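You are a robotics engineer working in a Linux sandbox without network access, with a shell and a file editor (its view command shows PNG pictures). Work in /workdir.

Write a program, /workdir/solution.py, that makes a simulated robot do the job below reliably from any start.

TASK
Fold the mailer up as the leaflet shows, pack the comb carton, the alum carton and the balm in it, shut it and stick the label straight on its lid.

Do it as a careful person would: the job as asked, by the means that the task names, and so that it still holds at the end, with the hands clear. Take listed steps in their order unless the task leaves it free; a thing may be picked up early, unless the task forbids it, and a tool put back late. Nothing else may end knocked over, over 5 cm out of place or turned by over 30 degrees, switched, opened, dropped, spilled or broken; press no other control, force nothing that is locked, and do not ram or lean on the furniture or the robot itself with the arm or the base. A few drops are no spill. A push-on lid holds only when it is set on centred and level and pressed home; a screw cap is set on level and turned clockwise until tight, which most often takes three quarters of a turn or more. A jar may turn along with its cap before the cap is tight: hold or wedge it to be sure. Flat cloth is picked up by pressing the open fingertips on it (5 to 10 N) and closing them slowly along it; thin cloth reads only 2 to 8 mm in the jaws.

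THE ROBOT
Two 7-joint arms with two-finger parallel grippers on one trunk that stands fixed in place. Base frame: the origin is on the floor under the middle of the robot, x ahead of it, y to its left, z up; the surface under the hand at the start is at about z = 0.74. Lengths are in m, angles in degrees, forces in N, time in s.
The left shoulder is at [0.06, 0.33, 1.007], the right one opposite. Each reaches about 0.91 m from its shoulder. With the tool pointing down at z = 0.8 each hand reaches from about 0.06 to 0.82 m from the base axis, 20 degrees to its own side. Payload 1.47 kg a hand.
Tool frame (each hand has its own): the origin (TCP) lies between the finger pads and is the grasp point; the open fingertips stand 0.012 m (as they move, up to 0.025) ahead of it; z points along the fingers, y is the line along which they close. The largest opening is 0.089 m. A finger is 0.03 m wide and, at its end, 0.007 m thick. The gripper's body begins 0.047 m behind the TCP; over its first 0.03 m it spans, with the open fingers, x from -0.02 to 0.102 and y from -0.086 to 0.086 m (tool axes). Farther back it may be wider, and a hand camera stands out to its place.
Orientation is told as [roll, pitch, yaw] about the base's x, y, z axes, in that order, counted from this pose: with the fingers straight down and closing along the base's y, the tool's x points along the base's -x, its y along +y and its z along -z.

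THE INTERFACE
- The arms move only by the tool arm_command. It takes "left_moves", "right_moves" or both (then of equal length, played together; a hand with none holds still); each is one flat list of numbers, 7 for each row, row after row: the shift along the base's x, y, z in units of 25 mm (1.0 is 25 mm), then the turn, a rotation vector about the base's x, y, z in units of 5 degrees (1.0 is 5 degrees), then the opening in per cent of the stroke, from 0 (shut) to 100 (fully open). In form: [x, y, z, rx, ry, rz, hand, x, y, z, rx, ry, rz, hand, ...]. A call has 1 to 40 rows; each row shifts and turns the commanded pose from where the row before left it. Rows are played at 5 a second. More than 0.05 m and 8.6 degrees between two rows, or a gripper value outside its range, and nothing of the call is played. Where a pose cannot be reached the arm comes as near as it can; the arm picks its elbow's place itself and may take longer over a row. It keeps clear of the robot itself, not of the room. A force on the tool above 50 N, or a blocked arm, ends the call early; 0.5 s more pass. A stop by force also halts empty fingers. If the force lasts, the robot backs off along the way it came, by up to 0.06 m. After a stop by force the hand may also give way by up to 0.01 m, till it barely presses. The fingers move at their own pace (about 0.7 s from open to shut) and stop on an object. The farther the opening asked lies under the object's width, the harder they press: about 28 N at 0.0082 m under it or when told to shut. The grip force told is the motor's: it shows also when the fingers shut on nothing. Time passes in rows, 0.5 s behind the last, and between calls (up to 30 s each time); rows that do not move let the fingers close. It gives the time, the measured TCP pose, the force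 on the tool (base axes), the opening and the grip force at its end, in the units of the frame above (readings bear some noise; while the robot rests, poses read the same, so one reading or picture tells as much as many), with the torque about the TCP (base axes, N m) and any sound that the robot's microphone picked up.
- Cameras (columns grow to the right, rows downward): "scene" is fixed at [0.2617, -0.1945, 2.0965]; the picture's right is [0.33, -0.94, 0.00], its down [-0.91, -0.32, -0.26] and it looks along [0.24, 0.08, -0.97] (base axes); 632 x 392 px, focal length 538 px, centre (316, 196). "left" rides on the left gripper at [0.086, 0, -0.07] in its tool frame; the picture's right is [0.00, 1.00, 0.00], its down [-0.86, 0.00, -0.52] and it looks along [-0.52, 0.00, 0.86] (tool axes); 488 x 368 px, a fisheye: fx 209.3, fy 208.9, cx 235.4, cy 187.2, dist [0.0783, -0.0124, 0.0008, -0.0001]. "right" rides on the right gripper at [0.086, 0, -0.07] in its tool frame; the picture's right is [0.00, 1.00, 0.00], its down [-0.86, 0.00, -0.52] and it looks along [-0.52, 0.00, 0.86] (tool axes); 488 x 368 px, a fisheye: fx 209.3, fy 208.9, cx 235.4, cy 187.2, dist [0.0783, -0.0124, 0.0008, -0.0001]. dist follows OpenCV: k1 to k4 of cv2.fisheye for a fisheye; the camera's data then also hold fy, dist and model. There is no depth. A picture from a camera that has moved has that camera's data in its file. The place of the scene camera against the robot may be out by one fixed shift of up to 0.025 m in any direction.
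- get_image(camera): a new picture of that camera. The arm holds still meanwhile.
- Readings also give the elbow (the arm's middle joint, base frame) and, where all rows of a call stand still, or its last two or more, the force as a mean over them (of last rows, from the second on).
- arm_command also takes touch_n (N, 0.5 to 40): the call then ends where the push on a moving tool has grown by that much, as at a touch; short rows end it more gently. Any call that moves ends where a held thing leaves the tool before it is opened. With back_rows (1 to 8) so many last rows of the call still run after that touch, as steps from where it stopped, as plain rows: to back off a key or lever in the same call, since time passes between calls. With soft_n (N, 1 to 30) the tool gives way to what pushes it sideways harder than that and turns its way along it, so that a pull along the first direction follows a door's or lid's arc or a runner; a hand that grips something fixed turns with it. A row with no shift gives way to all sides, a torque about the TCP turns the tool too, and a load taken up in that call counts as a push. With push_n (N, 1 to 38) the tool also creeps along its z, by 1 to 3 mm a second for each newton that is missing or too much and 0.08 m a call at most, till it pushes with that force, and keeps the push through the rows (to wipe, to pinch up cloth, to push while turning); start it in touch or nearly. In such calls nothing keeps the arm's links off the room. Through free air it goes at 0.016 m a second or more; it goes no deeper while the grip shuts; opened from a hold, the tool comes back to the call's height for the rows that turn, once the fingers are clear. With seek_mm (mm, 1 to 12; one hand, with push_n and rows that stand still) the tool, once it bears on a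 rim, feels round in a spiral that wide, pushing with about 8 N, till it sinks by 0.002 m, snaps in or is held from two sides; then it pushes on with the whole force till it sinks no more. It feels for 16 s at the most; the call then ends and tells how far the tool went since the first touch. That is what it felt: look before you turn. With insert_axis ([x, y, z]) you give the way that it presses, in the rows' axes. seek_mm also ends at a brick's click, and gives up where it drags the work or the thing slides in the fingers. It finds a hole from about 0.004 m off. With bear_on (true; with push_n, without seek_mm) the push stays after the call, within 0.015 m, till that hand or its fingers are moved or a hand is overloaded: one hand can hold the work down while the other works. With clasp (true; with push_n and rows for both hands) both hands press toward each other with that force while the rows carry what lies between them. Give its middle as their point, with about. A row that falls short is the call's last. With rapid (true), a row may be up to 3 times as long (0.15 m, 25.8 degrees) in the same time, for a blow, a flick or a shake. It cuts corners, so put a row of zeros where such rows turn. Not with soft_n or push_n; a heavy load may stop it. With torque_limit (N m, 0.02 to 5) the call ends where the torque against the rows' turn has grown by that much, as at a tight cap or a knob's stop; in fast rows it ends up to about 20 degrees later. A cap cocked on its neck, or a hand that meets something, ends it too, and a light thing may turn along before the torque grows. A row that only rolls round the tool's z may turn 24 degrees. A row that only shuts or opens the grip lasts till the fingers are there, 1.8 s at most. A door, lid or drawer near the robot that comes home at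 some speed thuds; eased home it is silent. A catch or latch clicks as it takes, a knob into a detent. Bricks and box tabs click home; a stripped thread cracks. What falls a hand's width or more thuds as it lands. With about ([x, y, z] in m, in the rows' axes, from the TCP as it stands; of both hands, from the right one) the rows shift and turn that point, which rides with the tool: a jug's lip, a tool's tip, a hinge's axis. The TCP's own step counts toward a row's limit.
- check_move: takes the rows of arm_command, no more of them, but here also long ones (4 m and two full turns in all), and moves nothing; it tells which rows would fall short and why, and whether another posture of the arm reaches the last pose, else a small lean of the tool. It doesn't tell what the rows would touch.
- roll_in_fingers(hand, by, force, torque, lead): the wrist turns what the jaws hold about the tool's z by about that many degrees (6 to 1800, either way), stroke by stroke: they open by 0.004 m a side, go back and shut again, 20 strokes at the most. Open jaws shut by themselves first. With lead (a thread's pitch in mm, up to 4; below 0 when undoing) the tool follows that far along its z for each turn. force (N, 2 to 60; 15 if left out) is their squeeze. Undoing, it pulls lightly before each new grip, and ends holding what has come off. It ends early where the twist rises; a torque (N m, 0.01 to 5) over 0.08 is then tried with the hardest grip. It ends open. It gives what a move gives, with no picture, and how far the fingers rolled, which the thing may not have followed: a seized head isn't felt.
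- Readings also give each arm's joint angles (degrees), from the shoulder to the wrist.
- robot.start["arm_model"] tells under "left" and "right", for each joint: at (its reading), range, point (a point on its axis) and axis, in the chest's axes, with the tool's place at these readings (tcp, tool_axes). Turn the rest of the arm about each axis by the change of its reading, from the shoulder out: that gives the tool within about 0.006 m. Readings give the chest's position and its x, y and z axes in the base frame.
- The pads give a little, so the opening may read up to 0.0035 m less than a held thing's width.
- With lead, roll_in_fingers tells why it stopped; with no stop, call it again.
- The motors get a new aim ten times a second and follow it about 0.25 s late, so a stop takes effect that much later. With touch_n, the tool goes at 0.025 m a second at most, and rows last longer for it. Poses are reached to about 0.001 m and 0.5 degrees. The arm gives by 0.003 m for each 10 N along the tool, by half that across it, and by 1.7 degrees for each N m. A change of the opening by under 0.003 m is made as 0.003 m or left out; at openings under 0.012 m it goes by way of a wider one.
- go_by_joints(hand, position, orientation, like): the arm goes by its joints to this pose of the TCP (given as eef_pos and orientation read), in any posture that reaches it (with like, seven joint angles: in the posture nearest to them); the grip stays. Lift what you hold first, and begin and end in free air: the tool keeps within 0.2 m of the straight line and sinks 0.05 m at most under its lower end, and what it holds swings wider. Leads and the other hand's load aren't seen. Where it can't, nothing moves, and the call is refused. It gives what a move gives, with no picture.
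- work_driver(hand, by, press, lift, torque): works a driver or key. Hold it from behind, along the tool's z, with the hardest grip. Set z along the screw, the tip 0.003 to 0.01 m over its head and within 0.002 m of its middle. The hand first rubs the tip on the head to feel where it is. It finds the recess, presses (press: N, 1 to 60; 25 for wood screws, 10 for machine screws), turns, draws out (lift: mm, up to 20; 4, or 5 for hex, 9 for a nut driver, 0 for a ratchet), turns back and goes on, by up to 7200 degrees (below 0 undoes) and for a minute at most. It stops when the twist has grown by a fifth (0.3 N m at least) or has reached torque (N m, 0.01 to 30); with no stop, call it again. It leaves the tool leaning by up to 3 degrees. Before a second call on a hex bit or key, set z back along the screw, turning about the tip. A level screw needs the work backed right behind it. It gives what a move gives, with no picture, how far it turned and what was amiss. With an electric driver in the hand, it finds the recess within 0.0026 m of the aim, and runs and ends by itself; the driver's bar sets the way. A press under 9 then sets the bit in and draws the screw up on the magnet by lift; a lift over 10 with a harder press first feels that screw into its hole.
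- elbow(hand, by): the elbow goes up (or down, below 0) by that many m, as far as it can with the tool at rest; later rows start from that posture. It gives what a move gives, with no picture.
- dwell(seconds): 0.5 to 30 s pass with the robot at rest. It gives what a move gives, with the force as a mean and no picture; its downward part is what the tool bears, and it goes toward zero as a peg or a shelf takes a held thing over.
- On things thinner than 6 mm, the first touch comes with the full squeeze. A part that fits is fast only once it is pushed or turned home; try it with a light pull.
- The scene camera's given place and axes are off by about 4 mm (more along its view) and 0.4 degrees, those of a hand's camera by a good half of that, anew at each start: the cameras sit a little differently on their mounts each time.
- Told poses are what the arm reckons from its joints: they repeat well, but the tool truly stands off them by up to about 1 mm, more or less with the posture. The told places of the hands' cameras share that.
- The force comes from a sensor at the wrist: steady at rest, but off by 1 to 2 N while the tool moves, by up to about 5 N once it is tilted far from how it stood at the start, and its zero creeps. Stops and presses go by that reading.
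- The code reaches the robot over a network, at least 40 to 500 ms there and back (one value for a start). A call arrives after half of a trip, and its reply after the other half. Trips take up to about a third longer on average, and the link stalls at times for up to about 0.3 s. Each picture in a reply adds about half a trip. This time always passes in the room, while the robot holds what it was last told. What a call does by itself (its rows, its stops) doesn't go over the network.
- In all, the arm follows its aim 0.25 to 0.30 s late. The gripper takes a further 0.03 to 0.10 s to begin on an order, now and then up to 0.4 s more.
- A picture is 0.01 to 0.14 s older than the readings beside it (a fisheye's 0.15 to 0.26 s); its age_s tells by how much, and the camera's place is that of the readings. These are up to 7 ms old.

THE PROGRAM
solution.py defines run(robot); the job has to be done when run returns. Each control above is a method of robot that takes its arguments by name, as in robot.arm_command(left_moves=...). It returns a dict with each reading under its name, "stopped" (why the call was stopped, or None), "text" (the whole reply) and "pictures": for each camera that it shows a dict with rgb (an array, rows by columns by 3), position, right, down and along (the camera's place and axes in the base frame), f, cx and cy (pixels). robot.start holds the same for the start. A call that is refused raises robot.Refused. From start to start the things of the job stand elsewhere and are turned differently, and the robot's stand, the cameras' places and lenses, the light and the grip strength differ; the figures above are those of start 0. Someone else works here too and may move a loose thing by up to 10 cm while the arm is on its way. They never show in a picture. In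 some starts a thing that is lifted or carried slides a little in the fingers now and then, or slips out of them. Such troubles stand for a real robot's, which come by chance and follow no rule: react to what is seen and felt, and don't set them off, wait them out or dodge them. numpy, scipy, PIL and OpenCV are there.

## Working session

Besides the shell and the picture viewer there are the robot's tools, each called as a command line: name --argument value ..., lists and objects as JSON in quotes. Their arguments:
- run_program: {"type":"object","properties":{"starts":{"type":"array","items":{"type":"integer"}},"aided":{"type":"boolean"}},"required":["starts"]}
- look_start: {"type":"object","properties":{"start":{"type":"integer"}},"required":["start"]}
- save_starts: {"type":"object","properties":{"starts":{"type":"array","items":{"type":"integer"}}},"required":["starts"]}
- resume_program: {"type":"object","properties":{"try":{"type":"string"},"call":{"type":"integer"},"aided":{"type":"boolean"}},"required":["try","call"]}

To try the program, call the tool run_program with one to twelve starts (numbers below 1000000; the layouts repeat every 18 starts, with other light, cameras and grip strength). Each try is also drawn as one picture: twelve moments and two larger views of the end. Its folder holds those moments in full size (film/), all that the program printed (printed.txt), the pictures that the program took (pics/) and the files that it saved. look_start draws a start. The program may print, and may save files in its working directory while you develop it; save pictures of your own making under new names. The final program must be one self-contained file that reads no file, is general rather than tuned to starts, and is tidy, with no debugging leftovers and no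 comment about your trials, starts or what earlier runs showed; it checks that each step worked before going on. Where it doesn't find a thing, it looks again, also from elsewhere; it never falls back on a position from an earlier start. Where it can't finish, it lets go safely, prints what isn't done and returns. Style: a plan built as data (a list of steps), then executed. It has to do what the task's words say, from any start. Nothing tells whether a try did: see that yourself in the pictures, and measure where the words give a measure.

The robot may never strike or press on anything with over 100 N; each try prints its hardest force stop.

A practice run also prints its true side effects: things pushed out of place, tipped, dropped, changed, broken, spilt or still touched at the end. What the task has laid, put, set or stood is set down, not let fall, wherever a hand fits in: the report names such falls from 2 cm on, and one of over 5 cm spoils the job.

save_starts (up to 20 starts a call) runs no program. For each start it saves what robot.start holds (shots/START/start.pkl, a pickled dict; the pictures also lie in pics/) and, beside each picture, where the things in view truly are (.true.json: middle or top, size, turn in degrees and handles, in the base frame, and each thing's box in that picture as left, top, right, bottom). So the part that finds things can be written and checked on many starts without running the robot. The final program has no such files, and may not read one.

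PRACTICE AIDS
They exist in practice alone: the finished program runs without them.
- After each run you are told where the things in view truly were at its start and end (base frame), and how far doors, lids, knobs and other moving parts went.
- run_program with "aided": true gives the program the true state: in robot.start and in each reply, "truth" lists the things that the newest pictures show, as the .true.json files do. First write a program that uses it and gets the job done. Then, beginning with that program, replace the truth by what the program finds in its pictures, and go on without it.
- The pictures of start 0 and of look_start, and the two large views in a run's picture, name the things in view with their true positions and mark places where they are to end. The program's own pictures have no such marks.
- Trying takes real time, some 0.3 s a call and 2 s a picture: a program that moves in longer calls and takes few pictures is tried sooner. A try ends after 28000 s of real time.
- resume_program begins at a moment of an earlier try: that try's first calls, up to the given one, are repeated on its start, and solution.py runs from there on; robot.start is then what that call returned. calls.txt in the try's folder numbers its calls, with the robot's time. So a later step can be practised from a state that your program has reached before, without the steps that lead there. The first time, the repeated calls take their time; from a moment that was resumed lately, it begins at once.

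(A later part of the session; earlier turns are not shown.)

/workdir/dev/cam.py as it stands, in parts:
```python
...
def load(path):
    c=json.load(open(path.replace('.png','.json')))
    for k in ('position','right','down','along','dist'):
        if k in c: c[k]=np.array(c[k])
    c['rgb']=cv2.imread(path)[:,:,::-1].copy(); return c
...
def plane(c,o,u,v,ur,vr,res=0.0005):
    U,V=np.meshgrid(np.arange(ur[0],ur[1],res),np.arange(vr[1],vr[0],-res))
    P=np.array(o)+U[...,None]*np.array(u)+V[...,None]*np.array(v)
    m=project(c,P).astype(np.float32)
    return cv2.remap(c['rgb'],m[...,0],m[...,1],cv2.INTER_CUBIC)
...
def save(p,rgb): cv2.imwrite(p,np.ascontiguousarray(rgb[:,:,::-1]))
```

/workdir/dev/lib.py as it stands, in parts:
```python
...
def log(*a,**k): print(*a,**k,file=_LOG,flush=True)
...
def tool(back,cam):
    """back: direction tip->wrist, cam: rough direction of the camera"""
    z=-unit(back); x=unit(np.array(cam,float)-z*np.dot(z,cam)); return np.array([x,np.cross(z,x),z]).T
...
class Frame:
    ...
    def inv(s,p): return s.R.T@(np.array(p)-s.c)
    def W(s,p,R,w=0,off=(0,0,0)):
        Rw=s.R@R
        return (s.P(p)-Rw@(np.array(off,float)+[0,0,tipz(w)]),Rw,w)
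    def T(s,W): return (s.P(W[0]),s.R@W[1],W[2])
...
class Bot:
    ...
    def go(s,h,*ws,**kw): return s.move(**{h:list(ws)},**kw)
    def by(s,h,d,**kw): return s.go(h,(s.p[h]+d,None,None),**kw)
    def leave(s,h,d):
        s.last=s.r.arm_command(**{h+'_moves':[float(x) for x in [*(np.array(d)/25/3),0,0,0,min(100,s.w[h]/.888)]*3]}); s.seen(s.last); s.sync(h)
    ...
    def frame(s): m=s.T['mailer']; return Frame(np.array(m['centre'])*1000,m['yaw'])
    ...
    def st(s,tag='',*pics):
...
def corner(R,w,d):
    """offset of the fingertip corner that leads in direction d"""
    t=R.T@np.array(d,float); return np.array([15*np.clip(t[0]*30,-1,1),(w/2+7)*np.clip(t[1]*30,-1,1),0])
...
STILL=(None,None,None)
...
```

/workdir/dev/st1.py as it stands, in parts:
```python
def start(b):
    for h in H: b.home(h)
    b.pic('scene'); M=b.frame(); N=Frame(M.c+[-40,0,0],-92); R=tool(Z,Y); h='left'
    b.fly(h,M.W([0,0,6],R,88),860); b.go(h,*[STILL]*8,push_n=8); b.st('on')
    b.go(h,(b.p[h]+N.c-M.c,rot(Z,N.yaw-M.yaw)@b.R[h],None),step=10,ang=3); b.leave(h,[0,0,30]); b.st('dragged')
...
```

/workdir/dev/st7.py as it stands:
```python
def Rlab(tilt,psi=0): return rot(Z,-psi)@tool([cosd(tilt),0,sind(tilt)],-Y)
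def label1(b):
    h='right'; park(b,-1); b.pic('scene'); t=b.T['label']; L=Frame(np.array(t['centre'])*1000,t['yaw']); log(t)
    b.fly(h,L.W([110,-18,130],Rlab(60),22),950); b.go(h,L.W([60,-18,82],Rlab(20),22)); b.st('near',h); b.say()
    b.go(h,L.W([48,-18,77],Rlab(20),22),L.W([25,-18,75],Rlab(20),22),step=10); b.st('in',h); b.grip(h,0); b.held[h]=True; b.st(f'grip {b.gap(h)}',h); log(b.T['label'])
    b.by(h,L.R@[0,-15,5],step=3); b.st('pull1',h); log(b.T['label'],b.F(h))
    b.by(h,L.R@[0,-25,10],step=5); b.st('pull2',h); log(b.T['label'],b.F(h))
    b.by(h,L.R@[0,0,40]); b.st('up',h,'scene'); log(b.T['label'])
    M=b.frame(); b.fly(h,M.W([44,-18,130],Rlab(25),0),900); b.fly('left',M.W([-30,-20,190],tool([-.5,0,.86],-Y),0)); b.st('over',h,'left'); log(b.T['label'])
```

```bash
cd /workdir/dev; cat geo.py cam.py chk.py; cat last sheet py
```

```text
"""offline geometry: gripper, mailer, arm"""
import numpy as np, cv2, pickle
from scipy.spatial import cKDTree, ConvexHull
from scipy.spatial.transform import Rotation as Rot
def unit(v): v=np.array(v,float); return v/np.linalg.norm(v)
def rot(ax,deg): return Rot.from_rotvec(unit(ax)*np.radians(deg)).as_matrix()
def tipz_mm(w):
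    c=(w/2+26-35)/55; return 59.1+55*np.sqrt(1-c*c)+61-150
def box(x,y,z): return np.array([[a,b,c] for a in x for b in y for c in z],float)
def prism(yz,hx): return np.array([[s*hx,y,z] for y,z in yz for s in (-1,1)],float)
def cyl(r,z0,z1): return np.array([[r*np.cos(a),r*np.sin(a),z] for a in np.arange(12)*np.pi/6 for z in (z0,z1)])
def gripper(w):
    h=w/2; zt=tipz_mm(w); q=np.arccos((h-9)/55)-np.arctan2(42.039,35.465)
    e=np.array([35,-91])+54*np.array([np.cos(q+0.436),np.sin(q+0.436)])
    P={}
    for s,n in ((1,'+'),(-1,'-')):
        m=np.array([1,s,1])
        P['tip'+n]=box((-15,15),(h,h+7),(zt-11,zt))*m
        P['pad'+n]=box((-15,15),(h,h+13),(zt-42,zt-11))*m
        P['link'+n]=prism([(h+1,zt-42),(h+13,zt-42),(h+31,zt-58),(e[0]+2,e[1]+2),(e[0],e[1]-8),(35,-91),(14,-76)],12)*m
    P['body']=np.vstack([box((-21,21),(-51,51),(-47,)),box((-28,28),(-52,52),(-85,)),box((-36,36),(-44,44),(-148,))])
    P['cam']=box((-15,15),(-15,15),(-26,0))@rot([0,1,0],-31).T+[86,0,-70]
    P['stalk']=np.vstack([box((33,35),(-6,6),(-128,-116)),box((88,90),(-6,6),(-92,-80))])
    P['bbox']=box((-57,-30),(-13,13),(-120,-80))
    P['flange']=cyl(40,-150,-290)
    return P
def surf(V,step=4):
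    H=ConvexHull(V,qhull_options='QJ'); out=[]
    for a,b,c in V[H.simplices]:
        n=int(max(np.linalg.norm(b-a),np.linalg.norm(c-a),np.linalg.norm(c-b))/step)+1
        i,j=np.meshgrid(np.arange(n+1),np.arange(n+1)); k=i+j<=n
        out.append(a+np.outer(i[k]/n,b-a)+np.outer(j[k]/n,c-a))
    P=np.vstack(out); _,ix=np.unique(np.round(P/step*1.5),axis=0,return_index=True)
    return np.vstack([V,P[ix]])
_C={}
def cloud(w):
    w=int(round(w))
    if w not in _C:
        G=gripper(w); S=[surf(v,3 if k[:3] in('tip','pad') else 6) for k,v in G.items()]
        _C[w]=(np.vstack(S),np.concatenate([[k]*len(s) for k,s in zip(G,S)]))
    return _C[w]
def mir(p): return [(-u,v) for u,v in p]
EAR=[(80,47),(116,47),(118.5,50),(118.5,92),(95,107),(80,107)]
WING=[(72.2,112),(90,115),(103,122),(116,133),(128,148),(128,167),(72.2,187)]
PANELS={'floor':(None,None,None,[(-83.2,-43.5),(83.2,-43.5),(83.2,43.5),(-83.2,43.5)]),
 'fw':('floor',(0,-43.5),(-1,0),[(-80,-43.5),(80,-43.5),(80,-110),(-80,-110)]),
 'bw':('floor',(0,43.5),(1,0),[(-80,43.5),(80,43.5),(80,108.6),(-80,108.6)]),
 'l':('bw',(0,108.6),(1,0),[(-73,108.6),(73,108.6),(73,193),(-73,193)]),
 'tf':('l',(0,192.1),(1,0),[(-68,192.1),(68,192.1),(68,236),(62,248),(50,253),(-50,253),(-62,248),(-68,236)])}
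for s,n in ((1,'r'),(-1,'l')):
    f=lambda p,t=1:[(s*u,t*v) for u,v in p]
    PANELS[n+'fe']=('fw',(s*80,0),(0,-s),f(EAR,-1)); PANELS[n+'be']=('bw',(s*80,0),(0,-s),f(EAR))
    PANELS[n+'lw']=('l',(s*72.2,0),(0,-s),f(WING))
    PANELS[n+'ow']=('floor',(s*83.2,0),(0,-s),f([(83.2,-45),(148.2,-45),(148.2,45),(83.2,45)]))
    PANELS[n+'wt']=(n+'ow',(s*148.2,0),(0,-s),f([(148.2,-41.5),(155.2,-41.5),(155.2,41.5),(148.2,41.5)]))
    PANELS[n+'iw']=(n+'wt',(s*155.2,0),(0,-s),f([(155.2,-41.5),(218.5,-38.3),(218.5,38.3),(155.2,41.5)]))
def frames(A):
    F={}
    for n,(par,o,ax,poly) in PANELS.items():
        if par is None: F[n]=(np.eye(3),np.zeros(3)); continue
        R=rot([*ax,0],A.get(n,0)); o=np.array([*o,1.5]); Rp,tp=F[par]
        F[n]=(Rp@R,Rp@(o-R@o)+tp)
    return F
def slabs(A):
    return {n:np.array([[u,v,z] for u,v in PANELS[n][3] for z in (0,3)])@R.T+t for n,(R,t) in frames(A).items()}
_EQ={n:ConvexHull(np.array(p[3],float)).equations for n,p in PANELS.items()}
def clear(A,hand):
    """hand=(tcp mm, R, opening mm) in mailer frame -> {panel:(dist,part)}"""
    p,R,w=hand; C,names=cloud(w); W=C@R.T+p; out={}
    i=W[:,2].argmin(); out['table']=(round(W[i,2],1),str(names[i]))
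    for n,(Rn,t) in frames(A).items():
        L=(W-t)@Rn; d2=(L[:,:2]@_EQ[n][:,:2].T+_EQ[n][:,2]).max(1); dz=np.abs(L[:,2]-1.5)-1.5
        d=np.where((d2>0)|(dz>0),np.hypot(np.maximum(d2,0),np.maximum(dz,0)),np.maximum(d2,dz)); i=d.argmin()
        out[n]=(round(d[i],1),str(names[i]))
    return out
def hand_gap(a,b):
    (Ca,na),(Cb,nb)=cloud(a[2]),cloud(b[2]); d,j=cKDTree(Ca@a[1].T+a[0]).query(Cb@b[1].T+b[0]); i=d.argmin()
    return round(d[i],1),str(na[j[i]]),str(nb[i])
def render(A,hands,view=(-60,30),size=420,span=440,centre=(0,20,70)):
    az,el=np.radians(view); f=-np.array([np.cos(el)*np.cos(az),np.cos(el)*np.sin(az),np.sin(el)]); r=unit(np.cross(f,[0,0,1])); d=np.cross(f,r)
    im=np.full((size,size,3),235,np.uint8); zb=np.full((size,size),1e9); S=[(V,(110,160,200)) for V in slabs(A).values()]
    for k,(p,R,w) in enumerate(hands):
        for n,V in gripper(w).items():
            S.append((V@R.T+p,((90,90,90) if n not in('body','flange') else ((230,190,170),(170,230,190))[k])))
    yy,xx=np.mgrid[:size,:size]
    for V,col in S:
        Hh=ConvexHull(V,qhull_options='QJ'); Q=(V-centre)@np.array([r,d,f]).T; Q[:,:2]=Q[:,:2]*size/span+size/2
        for s,e in zip(Hh.simplices,Hh.equations):
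            if e[:3]@f>-0.02: continue
            T=Q[s]; x0,y0=np.clip(np.floor(T[:,:2].min(0)).astype(int),0,size); x1,y1=np.clip(np.ceil(T[:,:2].max(0)).astype(int)+1,0,size)
            Mx=np.c_[T[:,:2],np.ones(3)]
            if abs(np.linalg.det(Mx))<1e-3 or x1<=x0 or y1<=y0: continue
            B=np.stack([xx[y0:y1,x0:x1],yy[y0:y1,x0:x1],np.ones((y1-y0,x1-x0))],-1)@np.linalg.inv(Mx)
            z=B@T[:,2]; m=(B.min(-1)>-1e-6)&(z<zb[y0:y1,x0:x1]); zb[y0:y1,x0:x1][m]=z[m]
            im[y0:y1,x0:x1][m]=np.array(col)*(0.7+0.3*(e[:3]@unit([0.3,-0.5,0.8])))
    ed=(np.abs(cv2.Laplacian(np.minimum(zb,2000),cv2.CV_64F))>4); im[ed]=im[ed]//2
    return im
class Arm:
    def __init__(s,h):
        m=pickle.load(open('/workdir/shots/0/start.pkl','rb'))['arm_model'][h]
        s.at=np.array(m['at']); s.lim=np.array(m['range']); s.pt=np.array(m['point'])+[0,0,1.007]; s.ax=np.array([unit(a) for a in m['axis']])
        s.tcp=np.array(m['tcp'])+[0,0,1.007]; s.R=np.array(m['tool_axes']).T; s.K=[np.cross(np.eye(3),a) for a in s.ax]
    def fk(s,q):
        R=np.eye(3); t=np.zeros(3); P=[]; Ax=[]
        for i in range(7):
            P.append(R@s.pt[i]+t); Ax.append(R@s.ax[i]); a=np.radians(q[i]-s.at[i]); K=s.K[i]; Ri=np.eye(3)+np.sin(a)*K+(1-np.cos(a))*K@K
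            t=R@(s.pt[i]-Ri@s.pt[i])+t; R=R@Ri
        return R@s.tcp+t,R@s.R,np.array(P),np.array(Ax)
    def ik(s,p,R,q,it=60):
        q=np.array(q,float); mid=s.lim.mean(1); half=(s.lim[:,1]-s.lim[:,0])/2
        for k in range(it):
            pc,Rc,P,Ax=s.fk(q); e=np.r_[p-pc,0.2*Rot.from_matrix(R@Rc.T).as_rotvec()]
            if np.linalg.norm(e)<2e-4 and k>3: break
            J=np.vstack([np.cross(Ax,pc-P).T,0.2*Ax.T]); Jp=J.T@np.linalg.inv(J@J.T+2e-4*np.eye(6))
            dq=Jp@e-(np.eye(7)-Jp@J)@(((q-mid)/half)**5)*(0.1 if k<it-15 else 0)
            dq*=min(1,0.25/np.abs(dq).max()); q=np.clip(q+np.degrees(dq),s.lim[:,0]+2,s.lim[:,1]-2)
        return q,np.linalg.norm(e)
import cv2, numpy as np, json
def load(path):
    c=json.load(open(path.replace('.png','.json')))
    for k in ('position','right','down','along','dist'):
        if k in c: c[k]=np.array(c[k])
    c['rgb']=cv2.imread(path)[:,:,::-1].copy(); return c
def project(c,P):
    d=np.asarray(P,float)-c['position']; x,y,z=d@c['right'],d@c['down'],d@c['along']
    if 'dist' in c:
        r=np.hypot(x,y); t=np.arctan2(r,z); k=c['dist']; t2=t*t
        s=t*(1+t2*(k[0]+t2*(k[1]+t2*(k[2]+t2*k[3]))))/np.maximum(r,1e-9)
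        return np.stack([c['cx']+c['f']*x*s,c['cy']+c['fy']*y*s],-1)
    return np.stack([c['cx']+c['f']*x/z,c['cy']+c['f']*y/z],-1)
def rays(c,px):
    px=np.asarray(px,float); x=(px[...,0]-c['cx'])/c['f']; y=(px[...,1]-c['cy'])/c.get('fy',c['f'])
    z=np.ones_like(x)
    if 'dist' in c:
        rd=np.hypot(x,y); t=rd.copy(); k=c['dist']
        for _ in range(12):
            t2=t*t; t=rd/(1+t2*(k[0]+t2*(k[1]+t2*(k[2]+t2*k[3]))))
        s=np.sin(t)/np.maximum(rd,1e-9); x,y,z=x*s,y*s,np.cos(t)
    return x[...,None]*c['right']+y[...,None]*c['down']+z[...,None]*c['along']
def plane(c,o,u,v,ur,vr,res=0.0005):
    U,V=np.meshgrid(np.arange(ur[0],ur[1],res),np.arange(vr[1],vr[0],-res))
    P=np.array(o)+U[...,None]*np.array(u)+V[...,None]*np.array(v)
    m=project(c,P).astype(np.float32)
    return cv2.remap(c['rgb'],m[...,0],m[...,1],cv2.INTER_CUBIC)
def grid(im,ur,vr,res,step=0.02):
    im=im.copy(); ov=im.copy()
    for a in np.arange(np.ceil(ur[0]/step)*step,ur[1],step):
        x=int(round((a-ur[0])/res)); cv2.line(ov,(x,0),(x,im.shape[0]),(255,255,255),1); cv2.putText(im,str(int(round(a*1000))),(x+1,12),0,0.4,(255,255,0),1)
    for a in np.arange(np.ceil(vr[0]/step)*step,vr[1],step):
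        y=int(round((vr[1]-a)/res)); cv2.line(ov,(0,y),(im.shape[1],y),(255,255,255),1); cv2.putText(im,str(int(round(a*1000))),(0,y-1),0,0.4,(255,255,0),1)
    return cv2.addWeighted(im,0.75,ov,0.25,0)
def save(p,rgb): cv2.imwrite(p,np.ascontiguousarray(rgb[:,:,::-1]))
"""static offline checks of hand poses given in the mailer frame"""
import os; _d=os.getcwd(); os.chdir('/tmp')
from lib import *
os.chdir(_d)
import geo
O=Frame((0,0),0); O.c[2]=0
ARM={h:geo.Arm(h) for h in H}
def solve(h,W,box):
    F=Frame(box[:2],box[2]); p=F.P(W[0])/1000; R=F.R@W[1]; a=ARM[h]
    sh=np.array([0.06,-0.33*SIDE[h]]); d=p[:2]-R[:2,2]*0.247-sh; az=np.degrees(np.arctan2(d[1],d[0]))
    q=np.array([az,-15,0,115,0,80,0.]); p0,Rq,_,_=a.fk(q); (s0,t0),(s1,t1)=split(Rq,h,p0*1000),split(R,h,p*1000)
    for f in np.linspace(0,1,9)[1:]: q,e=a.ik(p0+(p-p0)*f,join(s0+(s1-s0)*f,t0+(t1-t0)*f),q,30 if f<1 else 60)
    return q,e
def caps(h,q):
    p,R,P,Ax=ARM[h].fk(q); top=p-R[:,2]*0.247; k=P[4]+Ax[4]*np.dot(P[3]-P[4],Ax[4])*0.55
    seg=[(P[1]-[0,0,.27],P[1],.07),(P[1],P[3],.065),(P[3],k,.06),(k,P[4],.05),(P[4],top,.058),(top+R[:,2]*-.02,p-R[:,2]*0.15,.045)]
    return np.vstack([np.c_[np.linspace(a,b,8),[r]*8] for a,b,r in seg])
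BOXES=[(430,0,-90),(480,-50,-90),(450,130,-85)]
def check(tag,L=None,R=None,A={},boxes=BOXES,lim=6,pic=None):
    hs={h:w for h,w in (('left',L),('right',R)) if w}; s=tag+':'
    for h,w in hs.items(): s+=f' {h[0]}'+str({k:(float(d),p) for k,(d,p) in geo.clear(A,w).items() if d<lim}).replace("'","").replace(' ','')
    if len(hs)==2: s+=' gap'+str(geo.hand_gap(L,R)).replace('np.float64','').replace("'","").replace(' ','')
    for b in boxes:
        Q={h:solve(h,w,b) for h,w in hs.items()}; C={h:caps(h,Q[h][0]) for h in hs}; t=''
        for h in hs:
            if Q[h][1]>1e-3: t+=f' {h[0]}IK{Q[h][1]*1000:.0f}'
            low=(C[h][8:,2]-C[h][8:,3]).min()-0.74
            if low<0.09: t+=f' {h[0]}low{low*1000:.0f}'
            m=np.minimum(Q[h][0]-ARM[h].lim[:,0],ARM[h].lim[:,1]-Q[h][0])
            if m.min()<10: t+=f' {h[0]}j{m.argmin()+1}'
        if len(hs)==2:
            a,c=C['left'],C['right']; t+=' a%.0f'%(1000*(np.linalg.norm(a[:,None,:3]-c[None,:,:3],axis=2)-a[:,None,3]-c[None,:,3]).min())
        s+=' |'+t
    print(s)
    if pic is not None: pic.append(np.hstack([geo.render(A,list(hs.values()),v,300,480) for v in ((-60,30),(0,0),(-90,0),(-90,89))]))
#!/bin/bash
d=$(ls -d /workdir/runs/* | tail -${1:-1} | head -1); echo $d; cut -c1-${2:-260} $(find $d -name log.txt)
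#!/usr/bin/env python
import cv2,glob,numpy as np,sys
n=int(sys.argv[1]); cols=int(sys.argv[2]); pat=sys.argv[3] if len(sys.argv)>3 else '*t'; sc=float(sys.argv[4]) if len(sys.argv)>4 else 1
d=sorted(glob.glob('/workdir/runs/*'))[-1]; f=sorted(glob.glob(f'{d}/pics/{pat}.png'))[-n:]; print([x.split('/')[-1] for x in f])
I=[cv2.resize(cv2.imread(x),(int(488*sc),int(368*sc)),interpolation=cv2.INTER_CUBIC) for x in f]; I+=[I[0]*0]*(-len(I)%cols)
cv2.imwrite('/tmp/a.png',np.vstack([np.hstack(I[i:i+cols]) for i in range(0,len(I),cols)]))
#!/bin/bash
PYTHONPATH=/workdir/dev:$PYTHONPATH exec python "$@"
```

View /workdir/start0/pics/000_scene.png

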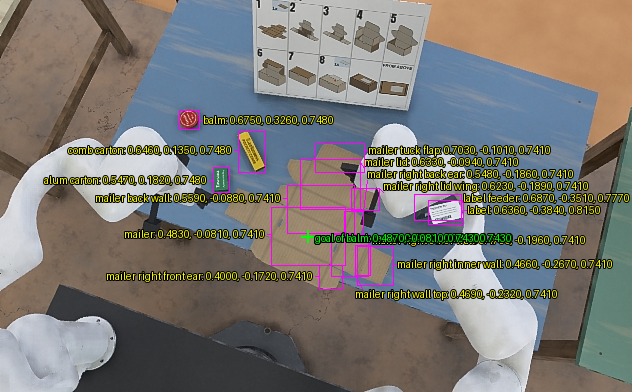

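```bash
cd /workdir/dev; cat >> st7.py <<'EOF'
def lab(b,tag,*pics):
    b.st(tag,*pics); t=b.T['label']; M=b.frame(); log('    ',np.round(M.inv(np.array(t['centre'])*1000),1),round(t['yaw']-M.yaw,1),{k:v for k,v in t.items() if k not in('centre','yaw','box','name')})
def label2(b):
    h='right'; b.held[h]=True; M=b.frame(); R=Rlab(25); lab(b,'start')
    b.go(h,M.W([36,-18,104],R,0),STILL,step=10); lab(b,'low')
    b.go(h,M.W([36,-18,98],R,0),M.W([40.5,-18,88],R,0),M.W([43.5,-18,78],R,0),STILL,step=3); lab(b,'laid','left')
    g='left'; RL=tool([-.35,0,.94],-X); off=corner(RL,0,-Z)*[1,0,1]
    b.go(g,M.W([-2,0,90],tool([-.2,0,.98],-Y),0)); RL=tool([-.2,0,.98],-Y)
    b.go(g,M.W([-2,0,72],RL,0),step=5); b.go(g,*[STILL]*6,push_n=6,bear_on=True,insert_axis=[0,0,-1]); lab(b,'pressed')
    b.held[h]=False; b.go(h,(b.p[h]+[0,0,2],None,6),STILL,STILL); lab(b,'open')
    b.by(h,M.R@[30,0,2],step=3); lab(b,'out','right')
    b.by(h,M.R@[40,0,50]); b.by(g,M.R@[55,0,0],step=5,push_n=6,insert_axis=[0,0,-1]); lab(b,'wiped')
    b.leave(g,[0,0,20]); b.by(g,[0,0,80]); lab(b,'end','left','scene')
EOF
./mk 396 label2
```

```text
(no output)
```

resume_program --try "041_start17" --call 396 --aided true

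```text
start 17: the program ran to its end; ended at 749 s after 15 calls; force stops 0; side effects: none; picture: runs/042_start17/film.png
truly, at the start (base frame, m): mailer middle [0.523, 0.006, 0.741], turned -84.0 degrees; comb carton middle [0.725, 0.213, 0.748], turned 43.0 degrees; mailer inside top [0.527, 0.006, 0.743], turned -84.0 degrees; alum carton middle [0.626, 0.296, 0.748], turned 26.0 degrees; balm middle [0.421, 0.208, 0.748], turned -79.0 degrees; label middle [0.534, -0.373, 0.815], turned -97.0 degrees; mailer left inner wall middle [0.505, 0.192, 0.741], turned to -0.0 degrees (shut 90.0, open 0.0); mailer left wall top middle [0.508, 0.157, 0.741], turned to -0.0 degrees (shut 90.0, open 0.0); mailer left outer wall middle [0.512, 0.121, 0.741], turned to -0.0 degrees (shut 90.0, open 0.0); mailer left front ear middle [0.44, 0.097, 0.741], turned to -0.0 degrees (shut 90.0, open 0.0); mailer left back ear middle [0.587, 0.112, 0.741], turned to 0.0 degrees (shut 90.0, open 0.0); mailer right front ear middle [0.459, -0.1, 0.741], turned to -0.0 degrees (shut 90.0, open 0.0); mailer front wall middle [0.448, -0.002, 0.741], turned to 0.0 degrees (shut 90.0, open 0.0); mailer left lid wing middle [0.662, 0.116, 0.741], turned to 0.0 degrees (shut 90.0, open 0.0); mailer right outer wall middle [0.535, -0.109, 0.741], turned to -0.0 degrees (shut 90.0, open 0.0); mailer right wall top middle [0.539, -0.145, 0.741], turned to -0.0 degrees (shut 90.0, open 0.0)
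truly, at the end (base frame, m): label middle [0.464, -0.065, 0.806], turned -93.0 degrees; mailer right wall top middle [0.46, -0.126, 0.807], turned to 87.1 degrees (shut 90.0, open 0.0); mailer right lid wing middle [0.464, -0.114, 0.782], turned to 101.5 degrees (shut 90.0, open 0.0); mailer right inner wall middle [0.461, -0.122, 0.775], turned to 92.2 degrees (shut 90.0, open 0.0); mailer right outer wall middle [0.46, -0.13, 0.774], turned to 89.6 degrees (shut 90.0, open 0.0); mailer lid middle [0.466, -0.046, 0.805], turned to 91.5 degrees (shut 90.0, open 0.0); mailer tuck flap middle [0.425, -0.044, 0.774], turned to 88.1 degrees (shut 90.0, open 0.0); mailer front wall middle [0.422, -0.043, 0.774], turned to 89.2 degrees (shut 90.0, open 0.0); mailer left wall top middle [0.471, 0.034, 0.807], turned to 85.3 degrees (shut 90.0, open 0.0); mailer back wall middle [0.508, -0.049, 0.774], turned to 91.2 degrees (shut 90.0, open 0.0); mailer left inner wall middle [0.471, 0.03, 0.775], turned to 94.0 degrees (shut 90.0, open 0.0); mailer left outer wall middle [0.471, 0.037, 0.774], turned to 89.6 degrees (shut 90.0, open 0.0); label feeder middle [0.594, -0.38, 0.777], turned -97.0 degrees; mailer leaflet middle [0.9, -0.102, 0.873], turned -80.0 degrees
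truly, parts that move: mailer left inner wall turns from 90 (shut) to 0 (open) degrees: -0 at the start, -0 to 94 on the way, 94 at the end; mailer left wall top turns from 90 (shut) to 0 (open) degrees: -0 at the start, -0 to 85.3 on the way, 85.3 at the end; mailer left outer wall turns from 90 (shut) to 0 (open) degrees: -0 at the start, -0 to 89.6 on the way, 89.6 at the end; mailer left front ear turns from 90 (shut) to 0 (open) degrees: -0 at the start, -0 to -0 on the way, -0 at the end; mailer left back ear turns from 90 (shut) to 0 (open) degrees: 0 at the start, 0 to 0 on the way, 0 at the end; mailer right front ear turns from 90 (shut) to 0 (open) degrees: -0 at the start, -0 to -0 on the way, -0 at the end; mailer front wall turns from 90 (shut) to 0 (open) degrees: 0 at the start, 0 to 89.3 on the way, 89.2 at the end; mailer left lid wing turns from 90 (shut) to 0 (open) degrees: 0 at the start, 0 to 0 on the way, 0 at the end
```

```bash
cd /workdir/dev; ./last 1 300; ./sheet 4 2 '*t' 1
```

```text
/workdir/runs/042_start17
== label2 from call 396
start 467,5,741,-93,0 fw=89 bw=91 l=92 tf=88 low=90 lwt=85 liw=94 rlw=102 row=90 rwt=87 riw=92 R[3,2,1] er-69
     [ 22.    0.2 117. ] -1.0 {'size': [0.076, 0.044, 0.0], 'tilt': 30, 'foot_top_z': [0.839, 0.876]}
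low 467,5,741,-93,0  R[3,2,2] er-71
     [13.   0.7 90. ] 0.0 {'size': [0.076, 0.044, 0.0], 'tilt': 30, 'foot_top_z': [0.812, 0.849]}
laid 468,5,741,-93,0  R[2,2,1] er-78
     [17.  -0.1 74. ] 0.0 {'size': [0.076, 0.044, 0.0], 'tilt': 9, 'foot_top_z': [0.806, 0.823]}
pressed 468,5,741,-93,0  L[-2,-2,7] R[3,2,2] el25 er-78
     [17.  -0.1 74. ] 0.0 {'size': [0.076, 0.044, 0.0], 'tilt': 12, 'foot_top_z': [0.805, 0.823]}
open 468,5,741,-93,0  L[-1,-1,6] R[3,2,2] el25 er-78
     [18.  -0.1 74. ] 0.0 {'size': [0.076, 0.044, 0.0], 'tilt': 14, 'foot_top_z': [0.805, 0.823]}
out 468,4,741,-93,0  L[-1,-1,6] R[3,2,2] el25 er-82
     [18.  -0.1 68. ] 0.0 {'size': [0.076, 0.044, 0.0], 'tilt': 5, 'foot_top_z': [0.805, 0.81]}
wiped 466,-46,741,-94,0  L[-2,0,6] R[3,2,1] el28 er-84
     [19.1 -0.7 66. ] 1.0 {'size': [0.076, 0.044, 0.0], 'tilt': 3, 'foot_top_z': [0.805, 0.808]}
end 466,-46,741,-94,0  R[3,2,1] el28 er-84
     [19.1 -0.7 66. ] 1.0 {'size': [0.076, 0.044, 0.0], 'tilt': 3, 'foot_top_z': [0.805, 0.808]}
== end at call 411
['459_left.png', '462_left.png', '468_right.png', '473_left.png']
```

View /tmp/a.png

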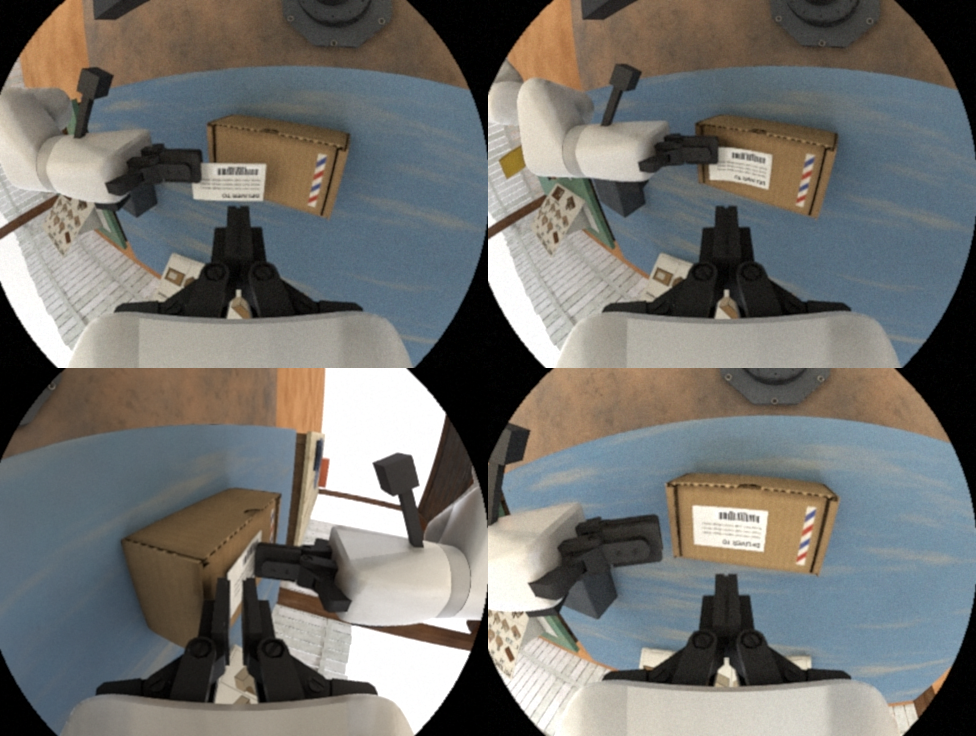

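```bash
cd /workdir; ls runs/042_start17 runs/042_start17/pics; cat runs/042_start17/pics/459_left.json; echo; for d in runs/03[3-9]* runs/04*; do echo $d $(stat -c %y $d/film.png | cut -c12-19) $(wc -l < $d/calls.txt) $(ls $d/pics/*.png | wc -l); done; tail -3 runs/042_start17/calls.txt | cut -c1-200; python - <<'EOF'
import json
d=json.load(open('/workdir/shots/3/pics/000_scene.true.json')) if __import__('os').path.exists('/workdir/shots/3/pics/000_scene.true.json') else None
print(__import__('os').listdir('/workdir/shots/3'),__import__('os').listdir('/workdir/shots/3/pics'))
for k,v in d.items():
    print(k, v if not isinstance(v,list) else [t['name'] for t in v])
EOF
```

```text
runs/042_start17:
calls.txt
film
film.png
log.txt
pics
printed.txt
solution.py

runs/042_start17/pics:
459_left.json
459_left.png
462_left.json
462_left.png
468_right.json
468_right.png
473_left.json
473_left.png
474_scene.json
474_scene.png
{"position": [0.3646, 0.0897, 1.0117], "right": [0.0476, 0.8635, -0.5021], "down": [0.8703, 0.2108, 0.4452], "along": [0.4902, -0.4581, -0.7415], "f": 209.3, "cx": 235.4, "cy": 187.2, "fy": 208.9, "dist": [0.0783, -0.0124, 0.0008, -0.0001], "model": "fisheye", "age_s": 0.192}
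runs/033_start17 00:00:00 203 18
runs/034_start17 00:00:00 272 19
runs/035_start17 00:00:00 295 17
runs/036_start17 00:00:00 347 5
runs/037_start17 00:00:00 371 3
runs/038_start17 00:00:00 358 3
runs/039_start17 00:00:00 369 3
runs/040_start17 00:00:00 369 3
runs/041_start17 00:00:00 396 11
runs/042_start17 00:00:00 411 5
409 748.5 s arm_command
410 748.6 s get_image
411 748.8 s get_image
['start.pkl', 'pics'] ['000_scene.png', '000_left.json', '000_left.png', '000_scene.json', '000_scene.true.json', '000_right.true.json', '000_right.png', '000_left.true.json', '000_right.json']
time_s 0.0
things ['mailer', 'comb carton', 'mailer inside', 'alum carton', 'balm', 'label', 'mailer left outer wall', 'mailer left wall top', 'mailer left back ear', 'mailer left inner wall', 'mailer left front ear', 'mailer left lid wing', 'mailer back wall', 'mailer front wall', 'mailer lid', 'label feeder']
```

```bash
cd /workdir/dev; cat > s/t.py <<'EOF'
import cv2,numpy as np,glob
from cam import *
I=[]
for s in range(18):
    c=load(f'/workdir/shots/{s}/pics/000_scene.png')
    im=plane(c,[0,0,.74],[0,-1,0],[1,0,0],(-.65,.65),(.1,1.05),.004).copy()
    cv2.putText(im,str(s),(3,15),0,.5,(255,255,0),1)
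    for x in (.3,.45,.6): cv2.circle(im,(int(.65/.004),int((1.05-x)/.004)),2,(255,0,0),-1)
    I.append(im)
I+=[I[0]*0]*2
save('/tmp/a.png',np.vstack([np.hstack(I[i:i+5]) for i in range(0,20,5)]))
EOF
./py s/t.py
```

```text
(no output)
```

View /tmp/a.png

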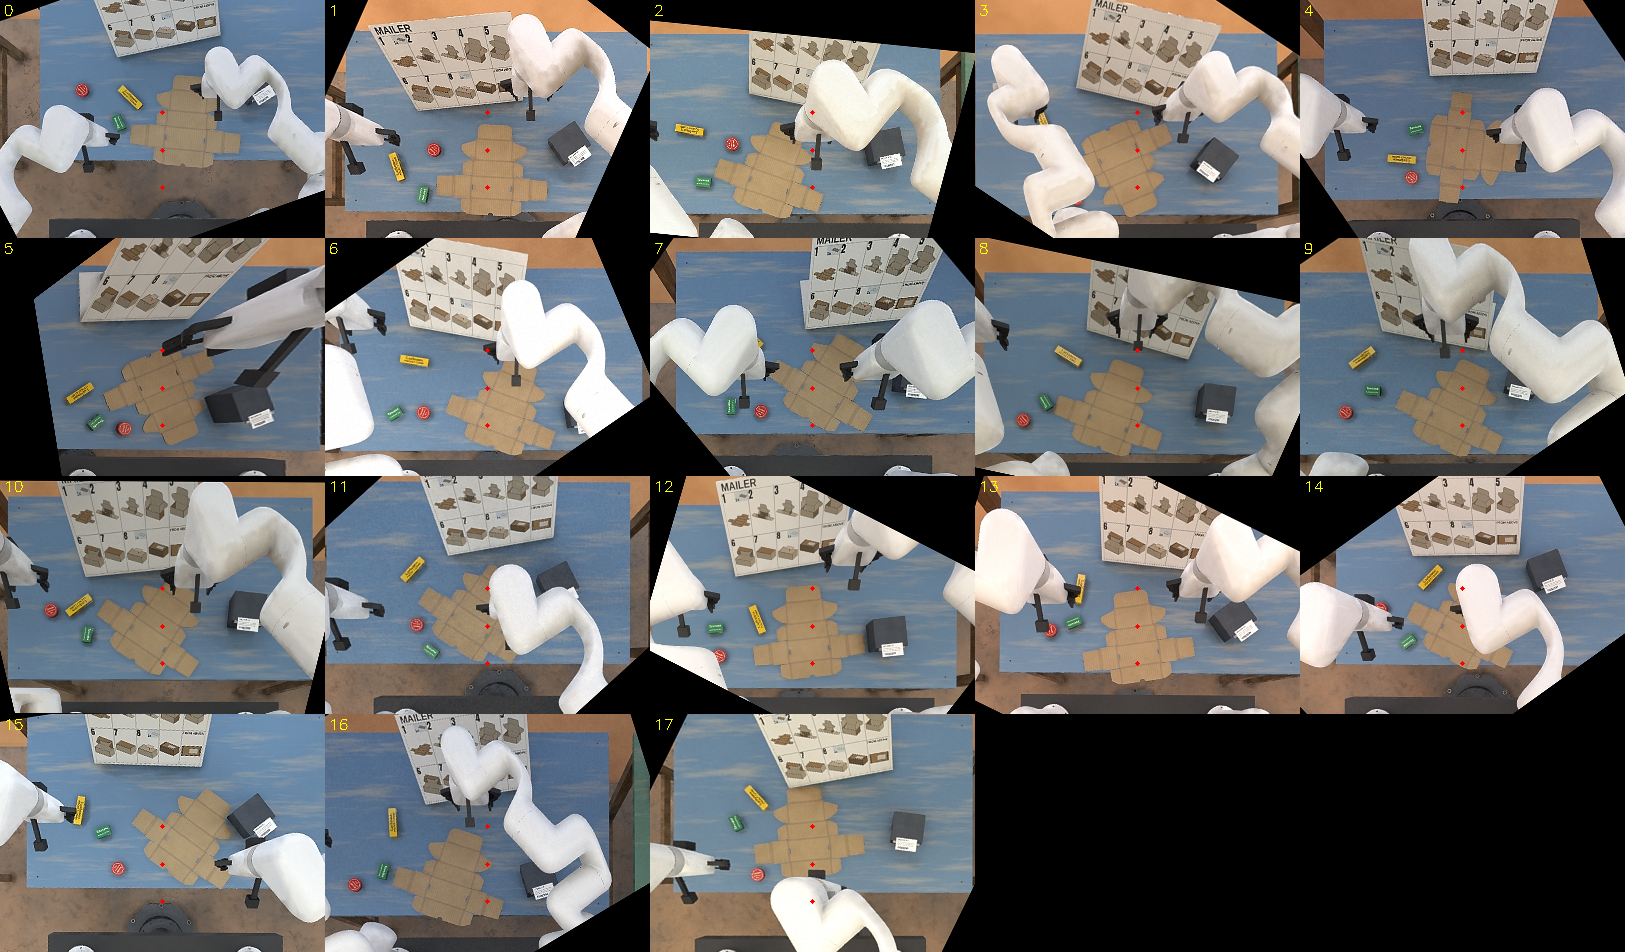

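```bash
cd /workdir/dev; cat > s/t.py <<'EOF'
import cv2,numpy as np,glob,json,pickle
from cam import *
for s in range(18):
    T={}
    for c in ('scene','left','right'):
        for t in json.load(open(f'/workdir/shots/{s}/pics/000_{c}.true.json'))['things']: T[t['name']]=t
    st=pickle.load(open(f'/workdir/shots/{s}/start.pkl','rb'))
    f=lambda n:(np.round(np.array(T[n]['centre'])*1000).astype(int).tolist(),T[n]['yaw']) if n in T else None
    print(s,f('mailer'),f('label feeder'),f('mailer leaflet'),np.round(st['pictures']['scene']['position'],2).tolist(),round(st['pictures']['scene']['f']),np.round(st['chest position'],3).tolist(),[np.round(st[h+'_eef_pos'],2).tolist() for h in('left','right')])
    if 'mailer leaflet' in T: L=T['mailer leaflet']
print(L,T.keys()); print(st.keys())
EOF
./py s/t.py | sed 's/, /,/g'
```

```text
0 ([483,-81,741],-95.0) ([687,-351,777],-57.0) None [0.26,-0.19,2.1] 538 [-0.0,-0.0,1.007] [[0.43,0.17,1.03],[0.59,-0.21,0.98]]
1 ([295,-35,741],-93.0) ([459,-337,777],-55.0) ([717,61,873],-84.0) [0.23,-0.23,1.74] 388 [0.0,-0.0,1.007] [[0.41,0.22,1.04],[0.56,-0.21,0.98]]
2 ([313,187,741],-109.0) None None [0.14,0.14,1.8] 538 [0.0,0.0,1.007] [[0.39,0.53,1.08],[0.39,0.06,1.08]]
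3 ([441,86,741],113.0) ([397,-273,777],-127.0) None [-0.01,0.33,2.03] 538 [0.0,-0.0,1.007] [[0.46,0.44,1.02],[0.46,-0.04,1.0]]
4 ([455,28,741],172.0) ([531,-342,777],-127.0) None [0.3,0.04,1.75] 320 [-0.0,0.0,1.007] [[0.47,0.32,1.0],[0.44,-0.14,1.01]]
5 ([469,35,741],113.0) ([374,-219,777],-68.0) None [0.27,0.76,1.43] 450 [-0.0,0.0,1.007] [[0.45,0.29,1.05],[0.39,-0.03,1.06]]
6 ([312,-38,741],-110.0) None None [0.15,-0.06,1.79] 453 [0.0,-0.0,1.007] [[0.53,0.34,1.04],[0.46,-0.08,1.02]]
7 ([399,-21,741],-120.0) None None [0.2,0.18,1.75] 366 [-0.0,0.0,1.007] [[0.39,0.24,1.04],[0.38,-0.07,1.07]]
8 ([319,104,741],-110.0) None ([724,-38,873],-106.0) [0.02,0.13,1.79] 528 [-0.0,0.0,1.007] [[0.45,0.44,1.06],[0.54,0.02,0.98]]
9 ([326,43,741],-115.0) ([478,-239,777],-103.0) ([741,82,873],-101.0) [0.08,-0.09,1.73] 417 [-0.0,-0.0,1.007] [[0.46,0.48,1.07],[0.51,0.01,1.01]]
10 ([411,50,741],-124.0) None None [0.07,0.01,1.74] 512 [-0.0,-0.0,1.007] [[0.48,0.39,0.99],[0.46,-0.08,1.03]]
11 ([451,84,741],-123.0) None None [0.34,-0.09,1.73] 333 [-0.0,0.0,1.007] [[0.45,0.33,1.05],[0.46,-0.07,1.03]]
12 ([350,31,741],-83.0) None ([764,129,873],-81.0) [0.13,0.17,1.79] 533 [0.0,0.0,1.007] [[0.4,0.4,1.05],[0.53,-0.03,1.03]]
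13 ([323,-3,741],-81.0) ([447,-358,777],-54.0) None [0.14,0.04,1.77] 388 [0.0,0.0,1.007] [[0.4,0.24,1.08],[0.44,-0.15,1.02]]
14 ([419,6,741],-116.0) None None [0.31,-0.14,1.75] 442 [0.0,0.0,1.007] [[0.42,0.19,1.01],[0.45,-0.11,1.04]]
15 ([506,-65,741],-126.0) ([620,-324,777],-52.0) None [0.39,0.04,1.76] 340 [-0.0,0.0,1.007] [[0.56,0.33,1.02],[0.42,-0.19,1.06]]
16 ([336,134,741],-108.0) ([382,-221,777],-73.0) ([812,28,873],-81.0) [-0.03,-0.15,2.12] 538 [0.0,-0.0,1.007] [[0.42,0.49,1.04],[0.53,-0.01,1.05]]
17 ([523,6,741],-84.0) None None [0.4,-0.26,1.76] 319 [-0.0,-0.0,1.007] [[0.45,0.23,1.0],[0.37,-0.12,1.07]]
{'name': 'mailer leaflet','centre': [0.812,0.028,0.873],'size': [0.42,0.193,0.265],'yaw': -81.0,'tilt': 0,'foot_top_z': [0.74,1.005],'box': [148,194,364,322]} dict_keys(['mailer','comb carton','mailer inside','alum carton','balm','label','mailer left inner wall','mailer left wall top','mailer left outer wall','mailer left front ear','mailer left back ear','mailer right front ear','mailer front wall','mailer left lid wing','mailer right outer wall','mailer right wall top'])
dict_keys(['stopped','text','time','left_eef_pos','left_orientation','left_contact_force','left_torque','left_opening','left_gripper_force','left_joint angles','left_elbow','right_eef_pos','right_orientation','right_contact_force','right_torque','right_opening','right_gripper_force','right_joint angles','right_elbow','chest position','chest axes','pictures','arm_model'])
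```

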